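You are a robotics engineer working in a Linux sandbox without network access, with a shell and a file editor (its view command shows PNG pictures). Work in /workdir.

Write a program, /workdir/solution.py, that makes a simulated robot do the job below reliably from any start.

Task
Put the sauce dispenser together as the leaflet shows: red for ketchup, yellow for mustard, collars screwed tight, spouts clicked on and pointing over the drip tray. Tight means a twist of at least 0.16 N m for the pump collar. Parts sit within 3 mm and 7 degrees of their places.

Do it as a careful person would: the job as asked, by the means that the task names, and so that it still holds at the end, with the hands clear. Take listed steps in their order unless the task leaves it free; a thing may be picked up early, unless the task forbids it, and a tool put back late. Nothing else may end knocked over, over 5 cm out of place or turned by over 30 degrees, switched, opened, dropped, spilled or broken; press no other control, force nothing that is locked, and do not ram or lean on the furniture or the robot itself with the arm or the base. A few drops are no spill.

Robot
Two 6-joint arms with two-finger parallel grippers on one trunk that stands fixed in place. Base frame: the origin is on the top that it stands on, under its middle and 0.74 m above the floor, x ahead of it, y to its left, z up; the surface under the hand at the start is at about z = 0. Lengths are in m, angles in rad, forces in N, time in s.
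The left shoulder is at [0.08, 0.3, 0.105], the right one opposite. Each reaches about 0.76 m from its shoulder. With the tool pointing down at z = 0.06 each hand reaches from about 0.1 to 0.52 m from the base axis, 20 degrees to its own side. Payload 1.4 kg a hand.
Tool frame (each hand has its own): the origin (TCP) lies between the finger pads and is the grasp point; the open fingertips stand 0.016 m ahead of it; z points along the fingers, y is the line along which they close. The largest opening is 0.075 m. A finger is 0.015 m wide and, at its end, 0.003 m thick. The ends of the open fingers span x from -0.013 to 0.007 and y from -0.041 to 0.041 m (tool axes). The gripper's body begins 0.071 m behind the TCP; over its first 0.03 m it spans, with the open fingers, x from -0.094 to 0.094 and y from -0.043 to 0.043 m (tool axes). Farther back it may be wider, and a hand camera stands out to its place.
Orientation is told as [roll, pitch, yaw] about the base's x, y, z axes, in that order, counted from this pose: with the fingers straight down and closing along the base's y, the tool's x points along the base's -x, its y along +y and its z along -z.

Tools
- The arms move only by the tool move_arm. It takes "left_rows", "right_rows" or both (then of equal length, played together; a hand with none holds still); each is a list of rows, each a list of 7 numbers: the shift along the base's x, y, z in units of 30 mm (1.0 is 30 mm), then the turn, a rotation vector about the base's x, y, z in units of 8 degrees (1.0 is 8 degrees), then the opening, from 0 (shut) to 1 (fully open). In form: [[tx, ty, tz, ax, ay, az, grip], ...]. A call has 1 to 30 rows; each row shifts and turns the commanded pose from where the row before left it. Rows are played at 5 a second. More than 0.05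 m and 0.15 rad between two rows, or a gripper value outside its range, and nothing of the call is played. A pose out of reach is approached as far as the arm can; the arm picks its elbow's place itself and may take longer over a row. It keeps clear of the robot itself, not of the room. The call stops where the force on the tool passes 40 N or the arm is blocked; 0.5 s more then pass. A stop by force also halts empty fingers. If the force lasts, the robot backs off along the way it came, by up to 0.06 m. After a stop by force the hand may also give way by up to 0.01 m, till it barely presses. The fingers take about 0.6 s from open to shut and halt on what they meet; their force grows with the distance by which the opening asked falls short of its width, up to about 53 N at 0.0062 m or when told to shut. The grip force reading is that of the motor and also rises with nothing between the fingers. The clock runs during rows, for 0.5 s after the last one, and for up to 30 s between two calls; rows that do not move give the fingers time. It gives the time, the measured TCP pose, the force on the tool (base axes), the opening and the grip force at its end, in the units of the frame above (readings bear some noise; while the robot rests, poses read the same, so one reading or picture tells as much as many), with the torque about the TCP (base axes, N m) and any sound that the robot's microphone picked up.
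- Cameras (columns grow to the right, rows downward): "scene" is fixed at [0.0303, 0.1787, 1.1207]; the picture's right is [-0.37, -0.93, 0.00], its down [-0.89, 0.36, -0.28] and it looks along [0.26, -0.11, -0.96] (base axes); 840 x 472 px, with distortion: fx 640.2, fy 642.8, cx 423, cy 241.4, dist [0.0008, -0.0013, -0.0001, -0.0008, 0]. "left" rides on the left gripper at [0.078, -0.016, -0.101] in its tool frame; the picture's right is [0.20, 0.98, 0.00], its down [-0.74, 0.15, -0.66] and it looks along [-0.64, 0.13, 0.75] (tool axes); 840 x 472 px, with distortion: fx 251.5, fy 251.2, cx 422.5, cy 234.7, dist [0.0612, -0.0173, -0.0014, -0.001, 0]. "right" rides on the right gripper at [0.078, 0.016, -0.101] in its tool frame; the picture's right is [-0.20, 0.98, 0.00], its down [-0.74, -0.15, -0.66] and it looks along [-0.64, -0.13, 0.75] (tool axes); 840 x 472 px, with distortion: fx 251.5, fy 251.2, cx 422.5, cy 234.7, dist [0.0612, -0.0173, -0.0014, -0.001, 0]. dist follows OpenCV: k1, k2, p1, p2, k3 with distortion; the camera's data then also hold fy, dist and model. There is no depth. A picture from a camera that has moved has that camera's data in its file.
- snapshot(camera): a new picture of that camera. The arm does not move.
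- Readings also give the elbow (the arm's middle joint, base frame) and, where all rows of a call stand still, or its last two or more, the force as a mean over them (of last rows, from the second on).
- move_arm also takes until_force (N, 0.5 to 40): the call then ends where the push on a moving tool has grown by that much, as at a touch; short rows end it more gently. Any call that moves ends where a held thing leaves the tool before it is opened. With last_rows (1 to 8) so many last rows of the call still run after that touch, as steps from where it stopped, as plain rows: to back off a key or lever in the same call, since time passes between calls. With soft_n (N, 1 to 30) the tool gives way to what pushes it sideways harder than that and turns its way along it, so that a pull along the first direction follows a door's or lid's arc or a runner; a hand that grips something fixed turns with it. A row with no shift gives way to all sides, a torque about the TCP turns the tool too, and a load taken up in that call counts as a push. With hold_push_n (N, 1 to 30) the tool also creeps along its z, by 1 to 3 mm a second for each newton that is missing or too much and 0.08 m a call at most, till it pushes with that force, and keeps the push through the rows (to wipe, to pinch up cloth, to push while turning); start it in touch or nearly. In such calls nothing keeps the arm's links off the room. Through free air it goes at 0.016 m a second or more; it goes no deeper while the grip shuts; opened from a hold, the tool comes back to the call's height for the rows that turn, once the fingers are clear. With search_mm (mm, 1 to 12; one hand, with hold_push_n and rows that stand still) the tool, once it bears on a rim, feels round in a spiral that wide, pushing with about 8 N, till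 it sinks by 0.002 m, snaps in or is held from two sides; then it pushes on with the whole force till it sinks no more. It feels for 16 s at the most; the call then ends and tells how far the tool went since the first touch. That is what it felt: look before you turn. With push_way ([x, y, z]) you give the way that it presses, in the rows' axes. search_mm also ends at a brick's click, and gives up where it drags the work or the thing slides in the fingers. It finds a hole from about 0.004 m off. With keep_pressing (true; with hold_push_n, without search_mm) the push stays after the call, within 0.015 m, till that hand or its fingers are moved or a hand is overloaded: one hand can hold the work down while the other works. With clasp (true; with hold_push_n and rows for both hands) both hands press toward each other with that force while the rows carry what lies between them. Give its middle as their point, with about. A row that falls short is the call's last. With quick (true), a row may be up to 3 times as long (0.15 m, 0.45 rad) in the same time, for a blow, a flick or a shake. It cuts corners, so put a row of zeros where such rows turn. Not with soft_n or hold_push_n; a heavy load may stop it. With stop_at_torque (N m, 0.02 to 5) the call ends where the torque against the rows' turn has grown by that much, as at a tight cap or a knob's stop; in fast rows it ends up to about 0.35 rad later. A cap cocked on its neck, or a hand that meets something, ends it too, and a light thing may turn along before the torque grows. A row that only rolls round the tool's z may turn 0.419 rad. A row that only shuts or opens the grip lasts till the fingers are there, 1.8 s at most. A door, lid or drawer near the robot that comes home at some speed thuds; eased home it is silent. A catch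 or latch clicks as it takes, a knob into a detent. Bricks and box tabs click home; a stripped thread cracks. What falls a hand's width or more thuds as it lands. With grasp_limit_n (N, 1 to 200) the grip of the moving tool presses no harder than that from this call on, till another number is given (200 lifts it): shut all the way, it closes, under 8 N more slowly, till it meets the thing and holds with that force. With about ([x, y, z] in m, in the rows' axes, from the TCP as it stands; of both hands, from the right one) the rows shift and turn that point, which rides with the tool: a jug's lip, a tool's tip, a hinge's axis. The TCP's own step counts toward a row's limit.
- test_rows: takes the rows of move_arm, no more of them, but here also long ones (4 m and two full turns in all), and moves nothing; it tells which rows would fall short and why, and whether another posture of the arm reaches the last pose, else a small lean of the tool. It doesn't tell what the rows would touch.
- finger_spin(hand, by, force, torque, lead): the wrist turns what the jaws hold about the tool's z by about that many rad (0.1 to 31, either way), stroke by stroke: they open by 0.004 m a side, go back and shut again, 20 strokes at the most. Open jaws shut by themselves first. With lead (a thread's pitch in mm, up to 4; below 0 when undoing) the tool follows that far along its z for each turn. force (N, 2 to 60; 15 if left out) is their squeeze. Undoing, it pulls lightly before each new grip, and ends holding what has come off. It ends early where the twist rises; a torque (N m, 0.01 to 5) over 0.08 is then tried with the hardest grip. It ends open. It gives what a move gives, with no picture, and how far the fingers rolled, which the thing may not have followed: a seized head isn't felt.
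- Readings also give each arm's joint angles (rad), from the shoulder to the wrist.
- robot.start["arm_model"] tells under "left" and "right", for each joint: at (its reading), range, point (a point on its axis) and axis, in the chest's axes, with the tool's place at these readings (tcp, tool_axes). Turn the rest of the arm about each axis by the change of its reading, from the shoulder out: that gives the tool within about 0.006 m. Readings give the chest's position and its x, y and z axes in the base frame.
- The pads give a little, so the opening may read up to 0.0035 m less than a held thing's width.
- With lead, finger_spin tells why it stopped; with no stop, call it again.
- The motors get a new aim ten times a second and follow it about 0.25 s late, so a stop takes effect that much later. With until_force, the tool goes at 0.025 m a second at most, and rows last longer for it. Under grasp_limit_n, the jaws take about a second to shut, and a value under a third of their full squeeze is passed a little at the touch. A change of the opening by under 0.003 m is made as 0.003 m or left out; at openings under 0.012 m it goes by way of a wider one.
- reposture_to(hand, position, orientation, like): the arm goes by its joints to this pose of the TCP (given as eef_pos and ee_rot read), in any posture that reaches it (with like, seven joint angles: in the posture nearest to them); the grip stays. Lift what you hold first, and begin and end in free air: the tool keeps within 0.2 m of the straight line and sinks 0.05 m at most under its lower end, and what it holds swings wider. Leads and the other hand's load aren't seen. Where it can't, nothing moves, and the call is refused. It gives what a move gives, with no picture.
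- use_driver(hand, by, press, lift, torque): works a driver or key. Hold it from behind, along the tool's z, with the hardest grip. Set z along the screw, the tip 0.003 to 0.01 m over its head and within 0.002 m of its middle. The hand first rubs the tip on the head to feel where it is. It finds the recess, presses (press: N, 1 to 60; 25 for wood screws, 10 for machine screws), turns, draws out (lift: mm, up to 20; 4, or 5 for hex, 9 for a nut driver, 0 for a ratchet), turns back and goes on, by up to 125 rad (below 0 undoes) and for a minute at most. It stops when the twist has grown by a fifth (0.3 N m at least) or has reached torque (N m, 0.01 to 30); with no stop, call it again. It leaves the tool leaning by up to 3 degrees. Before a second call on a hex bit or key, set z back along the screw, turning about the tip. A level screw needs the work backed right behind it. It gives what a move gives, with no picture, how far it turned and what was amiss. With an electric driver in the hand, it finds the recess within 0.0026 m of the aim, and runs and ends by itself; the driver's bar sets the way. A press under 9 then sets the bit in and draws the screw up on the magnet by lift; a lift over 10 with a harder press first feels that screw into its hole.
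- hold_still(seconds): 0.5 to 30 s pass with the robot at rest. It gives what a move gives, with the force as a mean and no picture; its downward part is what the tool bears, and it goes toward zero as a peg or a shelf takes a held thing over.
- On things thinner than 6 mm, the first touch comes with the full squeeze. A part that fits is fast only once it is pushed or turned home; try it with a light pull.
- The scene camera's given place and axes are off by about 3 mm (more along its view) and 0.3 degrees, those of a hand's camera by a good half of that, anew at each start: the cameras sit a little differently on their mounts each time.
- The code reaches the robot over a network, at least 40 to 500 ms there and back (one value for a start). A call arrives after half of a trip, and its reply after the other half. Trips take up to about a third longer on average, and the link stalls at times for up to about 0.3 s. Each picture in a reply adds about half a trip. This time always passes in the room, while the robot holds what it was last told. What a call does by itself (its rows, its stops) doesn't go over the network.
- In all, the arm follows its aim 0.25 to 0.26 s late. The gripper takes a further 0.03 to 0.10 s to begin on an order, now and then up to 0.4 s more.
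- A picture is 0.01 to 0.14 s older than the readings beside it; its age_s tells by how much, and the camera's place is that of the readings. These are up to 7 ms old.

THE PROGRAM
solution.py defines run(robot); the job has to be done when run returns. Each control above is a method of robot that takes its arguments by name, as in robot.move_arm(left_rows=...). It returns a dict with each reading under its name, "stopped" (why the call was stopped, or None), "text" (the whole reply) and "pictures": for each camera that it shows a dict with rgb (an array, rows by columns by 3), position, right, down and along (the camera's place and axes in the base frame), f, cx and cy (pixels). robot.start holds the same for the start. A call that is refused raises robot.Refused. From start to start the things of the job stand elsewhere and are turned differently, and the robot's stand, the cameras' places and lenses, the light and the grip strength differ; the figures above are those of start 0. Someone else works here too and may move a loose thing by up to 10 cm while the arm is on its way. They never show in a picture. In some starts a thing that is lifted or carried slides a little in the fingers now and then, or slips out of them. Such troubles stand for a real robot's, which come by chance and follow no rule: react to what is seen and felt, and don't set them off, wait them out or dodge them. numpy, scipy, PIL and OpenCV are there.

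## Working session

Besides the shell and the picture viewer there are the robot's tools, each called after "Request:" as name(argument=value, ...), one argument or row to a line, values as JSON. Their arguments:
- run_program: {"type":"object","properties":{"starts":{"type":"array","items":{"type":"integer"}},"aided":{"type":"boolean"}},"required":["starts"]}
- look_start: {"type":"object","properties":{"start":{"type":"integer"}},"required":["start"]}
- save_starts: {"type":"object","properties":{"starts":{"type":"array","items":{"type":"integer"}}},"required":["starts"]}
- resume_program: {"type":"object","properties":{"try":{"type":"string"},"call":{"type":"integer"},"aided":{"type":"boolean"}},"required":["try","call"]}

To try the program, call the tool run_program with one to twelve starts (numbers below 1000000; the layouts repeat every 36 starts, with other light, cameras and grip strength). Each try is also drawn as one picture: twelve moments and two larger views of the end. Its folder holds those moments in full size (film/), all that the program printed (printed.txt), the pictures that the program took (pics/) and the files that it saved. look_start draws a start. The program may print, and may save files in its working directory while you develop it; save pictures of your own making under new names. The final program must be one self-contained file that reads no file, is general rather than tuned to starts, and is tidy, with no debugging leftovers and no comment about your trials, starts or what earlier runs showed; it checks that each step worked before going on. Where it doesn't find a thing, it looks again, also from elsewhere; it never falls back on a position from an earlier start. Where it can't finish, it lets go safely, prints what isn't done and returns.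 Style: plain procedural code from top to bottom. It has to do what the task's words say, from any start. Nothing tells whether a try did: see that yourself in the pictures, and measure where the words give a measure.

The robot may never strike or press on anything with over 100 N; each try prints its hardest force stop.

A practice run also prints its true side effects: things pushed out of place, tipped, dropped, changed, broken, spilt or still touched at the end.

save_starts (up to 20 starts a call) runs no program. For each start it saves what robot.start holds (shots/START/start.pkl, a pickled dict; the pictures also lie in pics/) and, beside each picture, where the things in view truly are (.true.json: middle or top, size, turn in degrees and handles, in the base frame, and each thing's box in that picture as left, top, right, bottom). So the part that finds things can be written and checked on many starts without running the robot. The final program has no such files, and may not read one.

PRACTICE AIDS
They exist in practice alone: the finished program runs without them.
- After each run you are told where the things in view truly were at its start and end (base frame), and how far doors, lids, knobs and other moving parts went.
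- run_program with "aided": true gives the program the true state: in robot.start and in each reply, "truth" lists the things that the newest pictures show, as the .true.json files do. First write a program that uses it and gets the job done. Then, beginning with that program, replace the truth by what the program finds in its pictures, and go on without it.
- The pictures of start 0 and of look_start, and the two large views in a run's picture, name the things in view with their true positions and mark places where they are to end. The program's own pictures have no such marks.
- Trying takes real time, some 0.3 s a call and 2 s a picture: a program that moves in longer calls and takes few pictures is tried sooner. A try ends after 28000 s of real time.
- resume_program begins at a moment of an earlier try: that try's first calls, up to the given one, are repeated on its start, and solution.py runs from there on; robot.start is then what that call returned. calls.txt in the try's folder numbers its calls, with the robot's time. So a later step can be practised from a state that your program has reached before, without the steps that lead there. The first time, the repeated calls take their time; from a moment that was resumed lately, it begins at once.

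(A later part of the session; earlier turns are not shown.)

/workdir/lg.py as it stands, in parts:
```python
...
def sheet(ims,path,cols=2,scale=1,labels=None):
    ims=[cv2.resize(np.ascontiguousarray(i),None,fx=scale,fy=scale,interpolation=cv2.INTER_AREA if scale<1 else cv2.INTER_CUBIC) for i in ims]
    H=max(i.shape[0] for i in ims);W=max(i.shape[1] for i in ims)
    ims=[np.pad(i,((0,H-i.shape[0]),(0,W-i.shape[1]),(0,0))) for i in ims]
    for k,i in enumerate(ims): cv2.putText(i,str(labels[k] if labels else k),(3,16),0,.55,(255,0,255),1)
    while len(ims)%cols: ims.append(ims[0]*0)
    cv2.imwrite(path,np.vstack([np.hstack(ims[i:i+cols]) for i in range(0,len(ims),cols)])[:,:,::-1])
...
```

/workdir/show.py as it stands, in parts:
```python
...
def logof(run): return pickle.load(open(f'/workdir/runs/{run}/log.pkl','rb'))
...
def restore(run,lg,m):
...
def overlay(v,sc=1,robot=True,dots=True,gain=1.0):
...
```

```bash
cd /workdir && for r in 016_start21 017_start21 018_start21 019_start21 019_start4; do echo == $r; awk '/PICK tray/{p=1} p{print} /DONE tray/{exit}' runs/$r/dbg.txt | grep -v "found\|refit\|loose\|miss" | sed -E 's/array//g; s/ +/ /g; s/pump //' | cut -c1-210; done
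```

```text
== 016_start21
[33 60s] PICK tray left 1.65 tilt 0 0 at [0.468 0.403] to [0.266 0.069 0.005]
[44 81s] lifted 2.2 held 0.93 [ 0.385 -1.256 -0.916 0.138 1.192 0.302] err [-4.6 2. 0. -0.5]
[46 87s] high bear 0.77 [-0.408 -0.418 -0.388 -0.028 -0.453 -0.059] held 0.88 [ 1.289 -0.83 -2.657 0.068 -0.547 -0.153] rel (([-3.6, 1.7, 5.5]), 0) aim [0. 0. 0.]
[68 105s] lined 4 16 0.9 bear 0.78 [-2.137 -1.47 -0.112 -0.155 -0.097 -0.247] held 0.95 [ 1.075 0.449 -0.554 -0.113 -0.681 -0.176] rel (([-2.1, 1.8, 3.5]), 0)
[71 108s] sunk False [38.3, 37.4] [0.04 0.03 2.25]
[73 110s] high bear 0.78 [-1.936 -0.969 -0.14 -0.052 -0.053 -0.17 ] held 0.91 [ 1.547 0.488 -0.147 -0.072 -2.37 -0.057] rel (([-1.5, 2.3, 3.8]), 1) aim [-1.226 2.049 2.146]
[91 124s] lined 4 12 0.8 bear 0.75 [-1.799 -1.118 -0.272 -0.108 -0.139 -0.283] held 0.92 [ 1.452 0.421 -0.23 -0.073 -2.418 -0.085] rel (([-1.4, 2.3, 3.5]), 0)
[96 130s] sunk False [39.6, 36.8, 35.7, 35.1] [-2.063 3.773 -1.26 ]
[98 131s] high bear 0.75 [-2.025 -0.716 -0.506 -0.049 -0.111 -0.388] held 0.94 [ 1.665 -0.735 -2.395 0.097 -2.501 -0.191] rel (([-2.7, 2.2, 5.2]), 1) aim [-0.22 0.445 0.618]
[117 147s] lined 4 13 1.4 bear 0.71 [-1.925 -1.124 -0.082 -0.125 -0.183 -0.351] held 0.90 [ 1.413 0.425 -0.278 -0.087 -2.412 -0.095] rel (([-1.5, 1.6, 3.2]), 1)
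[120 150s] sunk False [39.1, 39.0] [ 0.896 -0.192 3.749]
[122 151s] high bear 0.78 [-2.039 -0.537 -0.383 -0.034 0.039 -0.219] held 0.92 [ 1.373 0.548 0.182 -0.078 -2.677 -0.221] rel (([-1.7, 2.2, 2.9]), 1) aim [-0.631 1.693 2.126]
[137 164s] lined 3 10 0.8 bear 0.76 [-2.493 -1.668 -0.457 -0.03 -0.295 -0.516] held 0.94 [ 1.409 0.43 -0.159 -0.085 -2.472 -0.121] rel (([-2. , 1.6, 3.3]), 1)
[143 170s] sunk False [39.2, 36.5, 35.2, 35.2, 34.8] [-0.743 4.348 -1.551]
[145 172s] high bear 0.76 [-2.253 -1.041 -0.194 -0.079 0.049 -0.22 ] held 0.92 [ 1.354 0.511 -0.054 -0.083 -3.008 -0.177] rel (([-2.1, 1.4, 3. ]), 1) aim [-0.907 0.872 0.625]
[154 178s] lined 2 5 1.1 bear 0.73 [-2.529 -0.959 -0.003 -0.06 -0.024 -0.316] held 0.93 [ 1.338 0.381 -0.262 -0.096 -3.47 -0.101] rel (([-1.9, 1.2, 3.3]), 0)
[160 185s] sunk False [38.2, 35.7, 34.5, 34.2, 33.8] [-0.499 2.283 -2.414]
[162 186s] high bear 0.78 [-2.379 -0.358 -0.321 0.014 0.063 -0.254] held 0.91 [ 1.316 0.449 -0.187 -0.098 -3.877 -0.169] rel (([-1.6, 1.4, 3.2]), 1) aim [-0.294 -1.345 -0.463]
[172 194s] lined 2 6 1.0 bear 0.62 [-2.519 -1.373 -0.786 0.321 -0.356 -0.321] held 0.91 [ 1.278 0.406 -0.303 -0.102 -3.832 -0.091] rel (([-2. , 1. , 3.8]), 1)
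[175 197s] sunk False [39.4, 39.3] [ 0.765 -1.372 4.431]
[177 199s] high bear 0.77 [-2.59 -1.037 -0.08 0.029 -0.013 -0.326] held 0.81 [ 0.448 0.433 0.136 -0.147 -2.865 -0.251] rel (([-1.9, 1.5, 2.8]), 1) aim [-1.477 -0.043 0.182]
[189 209s] lined 2 8 1.0 bear 0.66 [-1.828 -1.609 -0.685 -0.052 -0.352 -0.45 ] held 0.92 [ 1.457 -0.896 -2.308 0.126 -2.689 -0.264] rel (([-3.9, 1.6, 4.8]), 1)
[193 213s] sunk False [33.4, 33.3, 33.1] [-2.319 1.598 -0.735]
[195 214s] high bear 0.75 [-2.247 -1.44 -0.411 -0.079 -0.106 -0.326] held 0.94 [ 1.5 -0.842 -2.428 0.113 -3.872 -0.175] rel (([-2.9, 1.9, 5.9]), 1) aim [-1.228 -1.077 -0.125]
[234 248s] lined 7 30 1.2 bear 0.73 [-2.658 -1.34 -0.12 0.08 -0.176 -0.348] held 0.72 [ 0.175 -0.918 -2.191 0.094 -2.83 -0.532] rel (([-3.3, -1.5, 9.2]), 2)
[240 254s] sunk False [39.2, 36.8, 35.8, 35.6, 35.2] [-2.189 -0.437 0.483]
[242 255s] high bear 0.77 [-2.829 -0.859 -0.271 0.079 0.011 -0.391] held 0.91 [ 0.739 -0.886 -2.578 0.113 -6.011 -0.22 ] rel (([-3.2, 1.2, 5.4]), 2) aim [ 2.089 -0.084 0.194]
[249 261s] lined 1 4 0.6 bear 0.75 [-2.353 -1.271 -0.336 -0.084 -0.056 -0.32 ] held 0.91 [ 0.381 0.339 -0.244 -0.084 -5.995 -0.3 ] rel (([-1.8, 0.3, 2.7]), 1)
[252 264s] sunk False [40.7, 39.5] [2.774 1.063 3.879]
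[254 266s] SETBACK the tray won't go into its place
[262 279s] set down [30.0, 28.4, 28.2, 27.9] [0.316 0.399 0.002]
[267 285s] lost spout red 0.0 1.0 [0.248 0.259]
[267 285s] PICK tray left 1.26 tilt 0 0 at [0.316 0.399] to [0.266 0.069 0.005]
[277 295s] lifted 2.2 held 0.91 [-0.031 -0.662 0.198 0.155 0.877 -0.105] err [-5.6 1.9 -0.3 -0.1]
[279 301s] high bear 0.73 [-0.533 -0.645 -0.602 0.006 -0.443 -0.136] held 0.89 [-0.055 -1.316 -1.99 0.171 1.079 0.065] rel (([-3. , 2.2, 3.9]), 0) aim [0. 0. 0.]
[316 333s] lined 7 28 1.7 bear 0.75 [-1.3 -1.711 -0.652 -0.131 -0.386 -0.462] held 0.79 [ 0.907 -0.469 -1.438 0.046 -2.245 -0.109] rel (([-2.7, 2.2, 4.9]), 1)
[319 336s] sunk False [35.0, 34.9] [-0.42 1.548 -1.466]
[321 337s] high bear 0.77 [-1.592 -1.056 -0.683 0.091 -0.327 -0.325] held 0.89 [ 0.809 -0.008 -0.385 -0.001 -1.874 0.07 ] rel (([-2.2, 2.1, 3.1]), 1) aim [ 0.54 -0.634 -0.645]
[362 373s] lined 7 32 5.1 bear 0.68 [-0.686 -1.583 -0.688 -0.074 -0.527 -0.324] held 0.92 [ 0.974 -1.215 -2.57 0.214 -2.35 -0.163] rel (([-2.8, 2.5, 5.2]), 1)
[362 373s] SETBACK the tray can't be lined up
[369 387s] set down [31.2, 30.6, 29.2] [0.278 0.359 0.003]
[374 393s] PICK tray left 1.26 tilt 0 0 at [0.278 0.359] to [0.266 0.069 0.005]
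[388 407s] lifted 2.2 held 0.93 [ 0.254 -0.759 -0.257 0.184 0.082 -0.347] err [-5. -0.2 0.3 -0.3]
[390 414s] high bear 0.69 [-0.872 -0.792 -0.942 0.052 -0.345 -0.226] held 0.91 [ 0.953 -1.173 -2.593 0.218 -1.441 0.047] rel (([-2.4, 1.8, 6.6]), 1) aim [0. 0. 0.]
[431 450s] lined 7 32 4.0 bear 0.66 [-0.911 -1.591 -1.408 0.118 -0.722 -0.384] held 0.86 [ 0.901 -1.245 -2.678 0.206 -1.562 -0.053] rel (([-3.1, 2. , 7.1]), 1)
[431 450s] SETBACK the tray can't be lined up
[440 466s] set down [32.9, 32.7, 30.2, 30.3, 30.2] [0.279 0.359 0.004]
[444 470s] PICK tray left 1.26 tilt 0 0 at [0.279 0.359] to [0.266 0.069 0.005]
[454 480s] lifted 2.2 held 0.89 [-0.355 -0.691 0.43 0.148 0.396 0.274] err [-5.3 0.2 0.2 0.1]
[456 487s] high bear 0.78 [-1.201 -0.758 -0.591 -0.039 -0.156 -0.082] held 0.91 [ 1.085 -1.207 -2.566 0.183 -1.765 0.19 ] rel (([-2.6, 2.6, 6. ]), 1) aim [0. 0. 0.]
[483 509s] lined 5 20 1.4 bear 0.66 [-0.922 -1.457 -1.378 0.19 -0.579 -0.276] held 0.90 [ 0.954 -0.952 -3.32 0.101 -2.903 -0.03 ] rel (([-3.1, 1.3, 5.7]), 3)
[486 512s] sunk False [38.5, 38.5] [0.02 0.091 5.947]
[488 514s] high bear 0.72 [-1.744 -1.129 -1.397 0.383 -0.556 -0.404] held 0.87 [ 0.877 -1.158 -2.591 0.175 -2.807 0.017] rel (([-3.1, 1.7, 5.8]), 2) aim [-0.778 1.405 4.215]
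[502 525s] lined 3 9 0.6 bear 0.63 [-1.85 -1.313 -1.107 0.304 -0.542 -0.382] held 0.87 [ 0.66 -1.187 -2.789 0.173 -3.638 -0.101] rel (([-2.6, 1.8, 5.4]), 2)
[506 529s] sunk False [40.1, 39.9, 39.0] [-0.22 1.852 5.141]
[508 531s] high bear 0.69 [-1.474 -0.357 -1.485 0.621 -0.568 -0.259] held 0.85 [ 0.736 -1.196 -2.635 0.178 -4.361 0.021] rel (([-3.2, 1.5, 6.1]), 1) aim [-0.343 -1.834 5.961]
[518 539s] lined 2 6 0.9 bear 0.73 [-2.56 -1.278 -0.494 0.104 -0.211 -0.419] held 0.89 [ 0.156 -1.329 -2.849 0.183 -4.377 0.142] rel (([-2.1, 0.3, 4.9]), 1)
[522 543s] sunk False [41.3, 41.2, 39.9] [ 0.12 -1.85 5.817]
[524 544s] high bear 0.75 [-2.546 -0.649 -0.53 0.053 -0.035 -0.442] held 0.88 [ 0.134 -1.336 -2.74 0.203 -5.12 0.108] rel (([-2.2, 0.4, 5.2]), 1) aim [-0.343 -1.834 6.211]
[530 548s] lined 2 2 0.7 bear 0.70 [-1.361 -1.194 -0.946 0.076 -0.394 -0.282] held 0.91 [ 0.1 -1.333 -2.906 0.191 -4.882 0.062] rel (([-2.4, 0.2, 5.9]), 1)
[534 552s] sunk False [42.8, 41.9, 40.8] [-1.871 -1.496 6.413]
[536 554s] high bear 0.74 [-2.462 -1.004 -0.919 0.099 -0.243 -0.484] held 0.89 [ 0.109 -1.363 -2.919 0.209 -5.578 0.094] rel (([-2.8, 0.7, 6.4]), 0) aim [-0.343 -1.834 6.312]
[540 556s] lined 1 1 0.7 bear 0.75 [-2.517 -1.545 -0.492 -0.028 -0.198 -0.529] held 0.89 [ 0.079 -1.371 -2.996 0.199 -5.025 0.036] rel (([-2.1, 1. , 5.2]), 1)
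[545 561s] sunk False [42.9, 40.3, 40.2, 40.0] [-0.713 -0.951 5.875]
[547 563s] high bear 0.73 [-2.713 -0.784 -0.494 0.076 -0.054 -0.46 ] held 0.86 [ 0.049 -1.316 -2.773 0.204 -5.198 0.003] rel (([-2.4, 0.7, 4.9]), 1) aim [-0.343 -1.834 6.365]
[558 572s] lined 2 7 0.6 bear 0.72 [-2.55 -1.537 -0.445 0.023 -0.177 -0.494] held 0.88 [ 0.102 -1.363 -2.971 0.203 -5.292 0.065] rel (([-2. , 0.4, 5.1]), 1)
[563 577s] sunk False [41.8, 40.2, 40.1, 40.0] [-0.196 -0.667 5.82 ]
[565 578s] high bear 0.75 [-2.348 -0.587 -0.456 0.051 -0.021 -0.438] held 0.88 [ 0.023 -1.287 -2.756 0.201 -5.377 -0.046] rel (([-2. , 1. , 5.3]), 1) aim [-0.343 -1.834 6.398]
[574 584s] lined 3 4 1.3 bear 0.74 [-1.996 -1.135 -0.379 0.043 -0.177 -0.381] held 0.89 [ 0.101 -1.353 -2.991 0.203 -5.343 0.016] rel (([-2.2, 0.8, 5.6]), 1)
[579 590s] sunk False [42.1, 40.1, 39.9, 39.7] [-0.813 -1.448 5.746]
[581 591s] high bear 0.73 [-2.019 -0.371 -0.864 0.188 -0.269 -0.346] held 0.88 [ 0.074 -1.341 -2.847 0.203 -5.19 0.038] rel (([-2.6, 0.4, 5.1]), 1) aim [-0.343 -1.834 6.402]
[588 596s] lined 2 3 1.0 bear 0.76 [-2.132 -1.025 -0.342 0.052 -0.181 -0.315] held 0.91 [ 0.1 -1.345 -2.961 0.203 -5.373 0.017] rel (([-2.7, 0.2, 5.5]), 2)
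[593 601s] sunk False [41.6, 39.8, 39.7, 39.6] [-0.235 -1.254 5.704]
[595 602s] high bear 0.71 [-2.026 -0.927 -0.621 0.073 -0.215 -0.448] held 0.87 [ 0.008 -1.269 -2.713 0.189 -5.062 -0.072] rel (([-2.1, 0.9, 4.9]), 1) aim [-0.343 -1.834 6.422]
[599 605s] lined 1 1 1.1 bear 0.75 [-1.449 -1.221 -0.427 0.027 -0.208 -0.245] held 0.89 [ 0.088 -1.353 -2.994 0.199 -5.242 0.004] rel (([-1.9, 1.1, 5. ]), 2)
[604 610s] sunk False [41.3, 39.9, 39.8, 39.7] [-1.135 -1.361 5.68 ]
[606 612s] SETBACK the tray won't go into its place
[614 626s] set down [28.6, 28.0, 27.4] [0.277 0.358 0.004]
[618 630s] PICK tray left 1.26 tilt 0 0 at [0.278 0.358] to [0.266 0.069 0.005]
[627 640s] lifted 2.2 held 0.91 [-0.114 -0.628 0.017 0.115 0.191 0.095] err [-4.9 0.4 -0.1 0.1]
[629 647s] high bear 0.77 [-1.105 -1.155 -0.549 -0.106 -0.22 -0.095] held 0.91 [ 1.172 -1.194 -2.551 0.181 -2.008 0.163] rel (([-2.1, 2. , 5.5]), 1) aim [0. 0. 0.]
[670 682s] lined 7 32 3.8 bear 0.64 [-0.828 -1.393 -1.211 0.183 -0.627 -0.423] held 0.92 [ 0.934 -1.212 -2.628 0.188 -2.529 -0.191] rel (([-3.7, 1.7, 5.6]), 1)
[674 686s] sunk False [34.4, 34.3, 33.3] [-3.087 0.912 -0.468]
[676 688s] high bear 0.70 [-1.27 -1.104 -1.318 0.28 -0.706 -0.498] held 0.92 [ 0.895 -1.208 -2.591 0.173 -3.506 -0.013] rel (([-2.9, 1.7, 6.3]), 1) aim [0.013 0.12 0.151]
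[688 698s] lined 2 8 0.6 bear 0.66 [-1.177 -1.247 -1.51 0.248 -0.656 -0.481] held 0.91 [ 0.854 -1.126 -2.936 0.148 -3.827 -0.157] rel (([-2.6, 0.8, 6.1]), 3)
[691 701s] sunk False [38.8, 38.6] [0.566 0.005 5.679]
[693 702s] high bear 0.72 [-1.729 -0.659 -1.539 0.559 -0.597 -0.327] held 0.87 [ 0.85 -1.185 -2.551 0.166 -4.388 0.013] rel (([-2.9, 1.2, 6. ]), 2) aim [-0.405 0.968 0.921]
[734 738s] lined 7 32 1.5 bear 0.74 [-2.221 -1.244 -0.514 0.134 -0.311 -0.422] held 0.89 [ 0.187 -1.379 -2.973 0.189 -5.134 0.13 ] rel (([-2.5, 1.3, 5.4]), 2)
[737 741s] sunk False [38.9, 38.8] [ 0.308 -1.799 5.964]
[739 742s] high bear 0.73 [-2.226 -0.892 -0.875 0.095 -0.246 -0.451] held 0.84 [ 0.121 -1.268 -2.576 0.186 -5.424 0.047] rel (([-2.3, 0.8, 5.6]), 2) aim [-0.778 1.405 4.539]
[775 773s] lined 7 27 0.8 bear 0.73 [-1.873 -1.199 -0.334 0.063 -0.2 -0.265] held 0.87 [ 0.084 -1.312 -2.817 0.189 -5.219 -0.011] rel (([-3.2, 3.3, 3. ]), 2)
[779 777s] sunk False [39.5, 39.0, 38.2] [-0.951 2.428 4.516]
[781 779s] high bear 0.73 [-1.901 -0.599 -0.333 -0.031 -0.044 -0.295] held 0.86 [ 0.529 -1.193 -2.631 0.18 -5.298 -0.14 ] rel (([-1.7, 1. , 5.1]), 1) aim [-0.343 -1.834 5.717]
[791 786s] lined 3 5 0.7 bear 0.74 [-1.777 -0.944 -0.664 -0.003 -0.168 -0.306] held 0.91 [ 0.166 -1.377 -2.959 0.195 -5.452 0.082] rel (([-2.8, 0.2, 5.2]), 1)
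[796 791s] sunk False [40.9, 39.7, 39.7, 39.7] [-0.688 -1.52 6.113]
[798 792s] high bear 0.75 [-1.909 -0.891 -0.993 0.056 -0.294 -0.377] held 0.91 [ 0.138 -1.28 -2.723 0.185 -5.659 0.024] rel (([-2.7, 0. , 5.7]), 0) aim [-0.343 -1.834 5.993]
[809 801s] lined 2 7 1.0 bear 0.74 [-2.158 -1.67 -0.57 -0.059 -0.194 -0.507] held 0.93 [ 0.159 -1.369 -2.928 0.195 -5.425 0.081] rel (([-2.7, 0.3, 5.7]), 2)
[813 806s] sunk False [40.6, 40.4, 39.5] [ 0.322 -0.872 5.823]
[815 807s] high bear 0.74 [-2.434 -0.542 -0.276 0.04 -0.013 -0.38 ] held 0.88 [ 0.111 -1.341 -2.729 0.196 -5.497 0.022] rel (([-2. , 0.1, 4.6]), 1) aim [-0.343 -1.834 6.168]
[826 816s] lined 2 7 0.9 bear 0.74 [-1.853 -0.999 -0.665 -0.001 -0.189 -0.316] held 0.95 [ 0.123 -1.328 -2.816 0.198 -5.663 -0.002] rel (([-2.1, 0.1, 5. ]), 1)
[831 821s] sunk False [41.3, 39.9, 39.8, 39.7] [-0.591 -1.355 5.769]
[833 822s] high bear 0.74 [-1.492 -0.253 -0.789 0.034 -0.258 -0.335] held 0.88 [ 0.077 -1.294 -2.638 0.194 -5.286 -0.081] rel (([-2.9, 1. , 4.7]), 1) aim [-0.343 -1.834 6.226]
[837 825s] lined 1 1 0.5 bear 0.73 [-1.428 -1.002 -0.498 -0.052 -0.187 -0.326] held 0.89 [ 0.149 -1.362 -2.954 0.196 -5.634 0.02 ] rel (([-2.2, 0.2, 5.3]), 2)
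[842 830s] sunk False [41.9, 39.5, 39.4, 39.3] [-1.788 -1.382 5.696]
[844 832s] high bear 0.76 [-1.674 -0.516 -0.847 0.056 -0.259 -0.352] held 0.89 [ 0.08 -1.321 -2.857 0.189 -5.406 -0.028] rel (([-2.6, 0.9, 5.4]), 1) aim [-0.343 -1.834 6.219]
[848 834s] lined 1 1 0.9 bear 0.74 [-1.427 -1.048 -0.505 -0.002 -0.207 -0.235] held 0.88 [ 0.129 -1.345 -2.953 0.192 -5.56 -0.024] rel (([-2.3, 0.4, 4.9]), 2)
[852 838s] sunk False [39.8, 39.3, 38.8] [-0.442 -1.161 5.442]
[854 840s] SETBACK the tray won't go into its place
[864 857s] set down [28.5, 28.1, 27.4, 27.3, 27.3] [0.277 0.357 0.004]
[868 861s] PICK tray left 1.26 tilt 0 0 at [0.277 0.357] to [0.266 0.069 0.005]
[879 872s] lifted 2.2 held 0.89 [-0.229 -0.618 0.119 0.128 0.305 0.181] err [-5.4 -0.1 0.3 0.1]
[881 879s] high bear 0.79 [-1.206 -0.917 -0.651 -0.069 -0.18 -0.045] held 0.90 [ 1.21 -1.207 -2.442 0.182 -2.154 0.216] rel (([-2. , 2.2, 5.7]), 1) aim [0. 0. 0.]
[902 896s] lined 5 14 1.5 bear 0.73 [-1.759 -1.33 -0.621 -0.135 -0.297 -0.478] held 0.90 [ 0.658 -1.286 -2.723 0.126 -0.709 0.112] rel (([-2.2, 2.2, 5.5]), 1)
[905 899s] sunk False [39.6, 38.8] [ 1.179 -2.055 5.493]
[907 900s] high bear 0.70 [-0.965 -1.067 -1.222 0.174 -0.529 -0.193] held 0.88 [ 1.071 -1.088 -2.196 0.175 -2.092 0.038] rel (([-2.3, 1.7, 5.3]), 1) aim [-0.463 1.258 3.571]
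[912 904s] lined 1 2 1.0 bear 0.67 [-1.302 -1.675 -1.117 0.079 -0.525 -0.294] held 0.89 [ 1.188 -1.258 -2.715 0.164 -2.176 0.228] rel (([-2.5, 1.5, 6.2]), 1)
[915 907s] sunk False [41.0, 40.7] [-0.167 0.901 7.563]
[917 908s] high bear 0.70 [-1.582 -0.966 -1.319 0.288 -0.475 -0.204] held 0.88 [ 1.081 -1.079 -2.201 0.164 -2.375 0.048] rel (([-2.3, 1.6, 5.7]), 1) aim [-0.254 -1.594 6.638]
[922 912s] lined 1 2 0.9 bear 0.65 [-1.081 -1.198 -1.866 0.343 -0.677 -0.43 ] held 0.83 [ 1.116 -1.313 -2.77 0.16 -2.03 0.24 ] rel (([-2.7, 1.6, 7. ]), 2)
[927 917s] sunk False [43.7, 41.9, 41.8, 40.7] [ 0.49 -1.487 6.885]
[929 918s] high bear 0.77 [-1.414 -0.938 -1.148 0.102 -0.314 -0.214] held 0.80 [-0.003 -1.065 -0.054 0.209 -3.592 0.204] rel (([-2.9, 1.1, 3.1]), 1) aim [-0.254 -1.594 7.282]
[944 930s] lined 4 9 0.9 bear 0.72 [-1.63 -1.725 -0.888 -0.021 -0.416 -0.349] held 0.92 [ 0.217 -1.22 -2.506 0.171 -3.069 0.008] rel (([-2.4, 1.3, 5.2]), 1)
[951 937s] sunk False [43.1, 42.1, 42.0, 40.1, 40.0, 39.9] [ 0.245 -0.663 5.302]
[953 938s] high bear 0.72 [-1.419 -0.882 -0.976 0.047 -0.277 -0.323] held 0.89 [ 0.226 -1.3 -2.724 0.179 -4.708 0.119] rel (([-2.9, 0.6, 6.2]), 1) aim [-0.254 -1.594 6.818]
[967 950s] lined 3 9 1.1 bear 0.74 [-1.228 -1.378 -0.628 -0.047 -0.242 -0.254] held 0.93 [ 0.25 -1.403 -2.937 0.184 -4.522 0.2 ] rel (([-2.4, 0.9, 5.9]), 1)
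[971 954s] sunk False [40.7, 40.6, 39.9] [-0.057 -0.873 6.245]
[973 955s] high bear 0.73 [-1.292 -0.629 -1.054 -0.021 -0.328 -0.331] held 0.87 [ 0.151 -1.264 -2.506 0.184 -4.934 0.038] rel (([-2.8, 1.1, 5.6]), 1) aim [-0.254 -1.594 6.806]
[988 967s] lined 4 9 0.8 bear 0.75 [-1.848 -1.851 -0.589 -0.076 -0.191 -0.323] held 0.91 [ 0.23 -1.407 -2.926 0.193 -5.018 0.203] rel (([-2.1, 0.7, 5.6]), 1)
[992 971s] sunk False [40.3, 40.1, 39.6] [-0.811 -1.084 6.145]
[994 972s] high bear 0.74 [-1.696 -1.287 -0.96 0.01 -0.299 -0.396] held 0.93 [ 0.147 -1.268 -2.62 0.184 -5.119 0.01 ] rel (([-2.6, 1.1, 6. ]), 1) aim [-0.254 -1.594 6.755]
[1005 980s] lined 3 6 1.2 bear 0.73 [-1.555 -1.452 -0.465 -0.056 -0.133 -0.232] held 0.94 [ 0.233 -1.414 -2.891 0.193 -5.262 0.217] rel (([-1.9, 0.5, 5.6]), 1)
[1009 984s] sunk False [39.9, 39.7, 39.5] [-0.953 -1.272 5.99 ]
[1011 986s] high bear 0.72 [-1.531 -0.82 -0.948 -0.021 -0.28 -0.412] held 0.88 [ 0.234 -1.342 -2.711 0.194 -5.725 0.17 ] rel (([-2.4, 0.4, 5.7]), 0) aim [-0.254 -1.594 6.693]
[1021 993s] lined 3 5 1.2 bear 0.76 [-1.457 -1.086 -0.374 -0.029 -0.144 -0.284] held 0.93 [ 0.169 -1.356 -2.766 0.191 -5.169 0.094] rel (([-1.9, 1.2, 5.4]), 1)
[1026 998s] sunk False [41.2, 39.6, 39.6, 39.5] [-0.893 -1.509 5.502]
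[1028 1000s] high bear 0.75 [-1.543 -0.908 -0.792 0.061 -0.327 -0.359] held 0.89 [ 0.215 -1.366 -2.809 0.192 -5.647 0.162] rel (([-2.3, 0.1, 6.1]), 0) aim [-0.254 -1.594 6.592]
[1037 1007s] lined 2 5 0.8 bear 0.75 [-1.72 -1.366 -0.485 0.008 -0.164 -0.292] held 0.93 [ 0.232 -1.438 -2.964 0.199 -5.459 0.226] rel (([-2.1, 0.6, 4.9]), 1)
[1041 1011s] sunk False [40.2, 39.6, 39.4] [-0.705 -0.977 5.927]
[1043 1012s] SETBACK the tray won't go into its place
[1052 1028s] set down [28.1, 27.2, 27.0, 27.0] [0.278 0.36 0.004]
[1056 1036s] cpu 36
== 017_start21
[33 60s] PICK tray left 1.65 tilt 0 0 at [0.468 0.403] to [0.266 0.069 0.005]
[44 75s] lifted 2.4 held 0.78 [ 0.517 0.899 -0.55 -0.157 1.112 0.592] err [-1.5 -0.2 1.4 0.1]
[46 81s] high bear 0.75 [-0.602 -0.889 -0.559 -0.113 -0.417 -0.022] same 0.87 0.31 rel (([-0.4, -1.5, -0.7]), 1) aim [0. 0. 0.]
[55 88s] lined 2 5 1.1 bear 0.77 [-1.822 -1.614 -0.048 -0.127 -0.109 -0.22 ] same 0.87 0.44 rel (([ 0. , -1.6, -1.7]), 0)
[58 91s] sunk True [36.7, 33.2] [-0.638 2.134 -3.575]
[58 91s] lowered [-0.638 2.134 1.425] [-0.1, -0.8, -0.3]
[61 94s] seated 0.89 [-0.452 1.689 2.888 2.458 -0.192 0.558] bear 0.79 [-1.691 -0.879 -0.128 -0.18 0.063 -0.167] ('drip tray', [0.265, 0.071, 0.019], 90.0, 2, [0.004, 0.033])
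[61 94s] SETBACK the tray isn't in its place
[64 97s] PICK tray left 1.4 tilt 2 0 at [0.265 0.071] to [0.266 0.069 0.005]
[74 107s] lifted 2.2 held 0.82 [-0.53 -0.049 -0.76 -0.101 3.224 0.087] err [-2. -1. -0.5 0.5]
[76 109s] high bear 0.75 [-1.386 -1.477 0.028 -0.309 -0.132 -0.03 ] same 0.79 0.13 rel (([-0.5, -0.5, -1. ]), 2) aim [0. 0. 0.]
[83 114s] lined 1 4 0.9 bear 0.72 [-1.542 -1.565 0.074 -0.302 -0.104 -0.011] same 0.73 0.08 rel (([-0.5, -0.3, -1.4]), 3)
[87 118s] sunk True [38.7, 35.4, 32.4] [-1.576 1.852 -5.218]
[87 118s] lowered [-1.576 1.852 -0.218] [-0.5, 0.5, -0.6]
[90 122s] seated 0.89 [-0.887 0.063 -0.697 0.429 -0.149 -0.103] bear 0.81 [-1.942 -0.825 -0.16 -0.214 0.153 -0.159] ('drip tray', [0.265, 0.069, 0.015], 89.0, 0, [0.004, 0.026])
[90 122s] DONE tray front
== 018_start21
[33 58s] PICK tray left 1.65 tilt 0 0 at [0.468 0.404] to [0.265 0.068 0.005]
[42 77s] lifted 2.2 held 0.76 [ 0.541 0.476 -0.396 -0.263 1.143 0.262] err [-1.9 0.2 0.8 -0.6]
[44 83s] high bear 0.75 [-0.589 -1.189 -0.277 -0.192 -0.401 0.127] same 0.58 0.20 rel (([-0.5, -1.7, -1. ]), 1) aim [0. 0. 0.]
[55 91s] lined 3 6 0.5 bear 0.77 [-1.745 -1.773 0.201 -0.221 -0.13 -0.052] same 0.85 0.43 rel (([ 0. , -1.7, -1.8]), 0)
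[58 94s] sunk True [38.3, 34.7] [-2.236 1.906 -4.355]
[58 94s] lowered [-2.236 1.906 0.645] [-0.1, 0.7, -1.3]
[61 97s] seated 0.82 [-0.908 1.518 1.846 1.658 -1.435 0.419] bear 0.76 [-2.635 -1.356 -0.11 -0.237 0.05 -0.292] ('drip tray', [0.264, 0.071, 0.019], 90.0, 2, [0.004, 0.033])
[61 97s] SETBACK the tray isn't in its place
[62 97s] PICK tray right 1.63 tilt 14 12 at [0.264 0.07 ] to [0.265 0.068 0.005]
[75 120s] lifted 2.2 held 0.80 [-6.4 -1.111 2.607 -2.241 1.056 0.228] err [-1.3 4.8 0.9 0.3]
[77 122s] bear 0.44 [-0.825 -0.156 1.448 0.57 -0.111 0.191]
[77 122s] SETBACK the dispenser is no longer where it was
[90 142s] set down [32.2, 27.7, 25.3, 23.9, 23.7, 22.2] [ 0.276 -0.359 -0.005]
[93 145s] PICK tray right 1.86 tilt 0 0 at [ 0.276 -0.359] to [0.265 0.068 0.005]
[103 156s] lifted 2.2 held 0.51 [-0.435 0.02 -0.969 -0.004 1.1 1.136] err [-2.8 -2.9 2.5 -1. ]
[105 164s] high bear 0.50 [-0.135 0.064 -0.207 0.299 -0.654 -0.032] same 0.54 0.24 rel (([-1.4, 4. , -0.2]), 1) aim [0. 0. 0.]
[107 165s] bear 0.44 [-0.54 0.139 0.334 0.359 -0.729 0.096]
[107 165s] SETBACK the dispenser is no longer where it was
[119 183s] set down [30.0, 26.2, 23.9, 22.1, 21.9, 21.9, 21.8] [ 0.237 -0.438 -0.005]
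[122 186s] PICK tray right 2.2 tilt 24 24 at [ 0.237 -0.438] to [0.265 0.068 0.005]
[132 198s] lifted 2.2 held 0.81 [ 0.344 -0.959 0.249 -0.393 -0.043 -0.527] err [-0.3 -1.6 0.8 0.9]
[134 204s] high bear 0.45 [ 1.164 -0.201 0.182 0.125 -0.831 -0.507] same 0.60 0.37 rel (([-3.1, 5.4, 1.2]), 1) aim [0. 0. 0.]
[148 216s] lined 3 9 1.1 bear 0.50 [-1.115 -0.33 1.721 0.389 -0.461 0.04 ] same 0.60 0.46 rel (([ 0.6, 4.9, -0.3]), 1)
[151 220s] sunk True [39.4, 35.1] [-0.321 -0.996 -3.382]
[152 221s] lowered [-0.797 -0.415 3.07 ] [0.1, 0.9, 1.3]
[155 224s] seated 0.7 [ 1.512 1.483 -1.957 0.512 0.672 -0.553] bear 0.54 [-0.495 -0.428 1.565 -0.175 -0.708 -0.207] ('drip tray', [0.266, 0.063, 0.019], 89.0, 2, [0.004, 0.033])
[155 224s] DONE tray front
== 019_start21
[33 60s] PICK tray left 1.73 tilt 0 0 at [0.468 0.404] to [0.265 0.068 0.005]
[42 79s] lifted 2.4 held 0.79 [ 0.517 0.457 -0.732 -0.346 1.031 0.172] err [-2. -1. 1.8 -0.5]
[44 85s] high bear 0.76 [ 0.209 -1.556 -0.042 -0.182 -0.312 0.132] same 0.62 0.20 rel (([-0.5, -1.6, -1.1]), 1) aim [0. 0. 0.]
[56 94s] lined 3 7 0.7 bear 0.75 [-1.128 -2.263 0.301 -0.258 -0.216 -0.187] same 0.87 0.43 rel (([-0.4, -1.6, -1.5]), 0)
[59 97s] sunk True [37.2, 33.5] [-1.175 2.263 -4.141] [-0.448 1.194 -4.141]
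[59 97s] lowered [-1.175 2.263 0.859] [-0.9, 0.8, -0.9]
[62 100s] seated 0.87 [-0.364 1.381 0.738 1.057 -1.011 0.404] bear 0.75 [-1.501 -1.526 0.192 -0.268 -0.148 -0.274] ('drip tray', [0.265, 0.071, 0.019], 90.0, 2, [0.004, 0.033])
[62 100s] DONE tray front
== 019_start4
[33 62s] PICK tray left 1.93 tilt 12 12 at [0.477 0.422] to [0.307 0.029 0.005]
[36 74s] SETBACK the tray has been moved
[37 74s] PICK tray left 2.39 tilt 15 15 at [0.447 0.483] to [0.307 0.029 0.005]
[48 89s] lifted 2.2 held 0.63 [ 0.244 -0.866 -4.018 -0.349 1.372 -0.301] err [-6.3 -0.9 4. -0.5]
[50 96s] high bear 0.66 [-1.541 -2.939 0.778 -0.54 0.369 -0.557] same 0.75 0.20 rel (([-3.2, 0.5, 1.7]), 1) aim [0. 0. 0.]
[57 101s] lined 1 4 0.9 bear 0.66 [-2.791 -3.077 1.195 -0.405 0.467 -0.788] same 0.68 0.08 rel (([-3.9, 0.2, 1.6]), 0)
[60 104s] sunk False [35.6, 33.8] [ 0.56 -0.739 1.061] [ 0.429 -0.831 1.061]
[62 106s] high bear 0.66 [-3.299 -3.295 1.43 -0.362 0.448 -0.767] same 0.78 0.13 rel (([-4. , -0.1, 2. ]), 0) aim [-0.465 1.265 1.388]
[67 109s] lined 1 2 1.1 bear 0.66 [-2.604 -2.882 0.757 -0.186 0.303 -0.647] same 0.83 0.12 rel (([-4.1, -0.1, 1.9]), 1)
[72 114s] sunk True [39.2, 34.9, 34.8, 32.2] [-0.793 1.132 -0.749] [-1.507 1.826 -0.749]
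[73 115s] lowered [-0.511 0.083 0.675] [1.3, -0.9, 1.0]
[76 118s] seated 0.95 [ 2.074 0.933 -2.862 -1.3 0.565 -0.073] bear 0.70 [-2.864 -3.342 1.427 -0.384 0.47 -0.775] ('drip tray', [0.309, 0.029, 0.015], -93.0, 0, [0.004, 0.026])
[76 118s] DONE tray front
```

```bash
cd /workdir && cat > t.py <<'EOF'
from cp import *
ims=[]
for run,n in (('019_start21',62),('019_start4',76)):
    lg=logof(run); m=[m for m in lg['views'] if m['n']==n][-1]; v=restore(run,lg,m)
    ims.append(overlay(v,2,False,True,1.6)[100:800,150:1600])
sheet(ims,'/workdir/v/a.png',1,1,['21','4'])
EOF
python3 t.py
```

```text
(no output)
```

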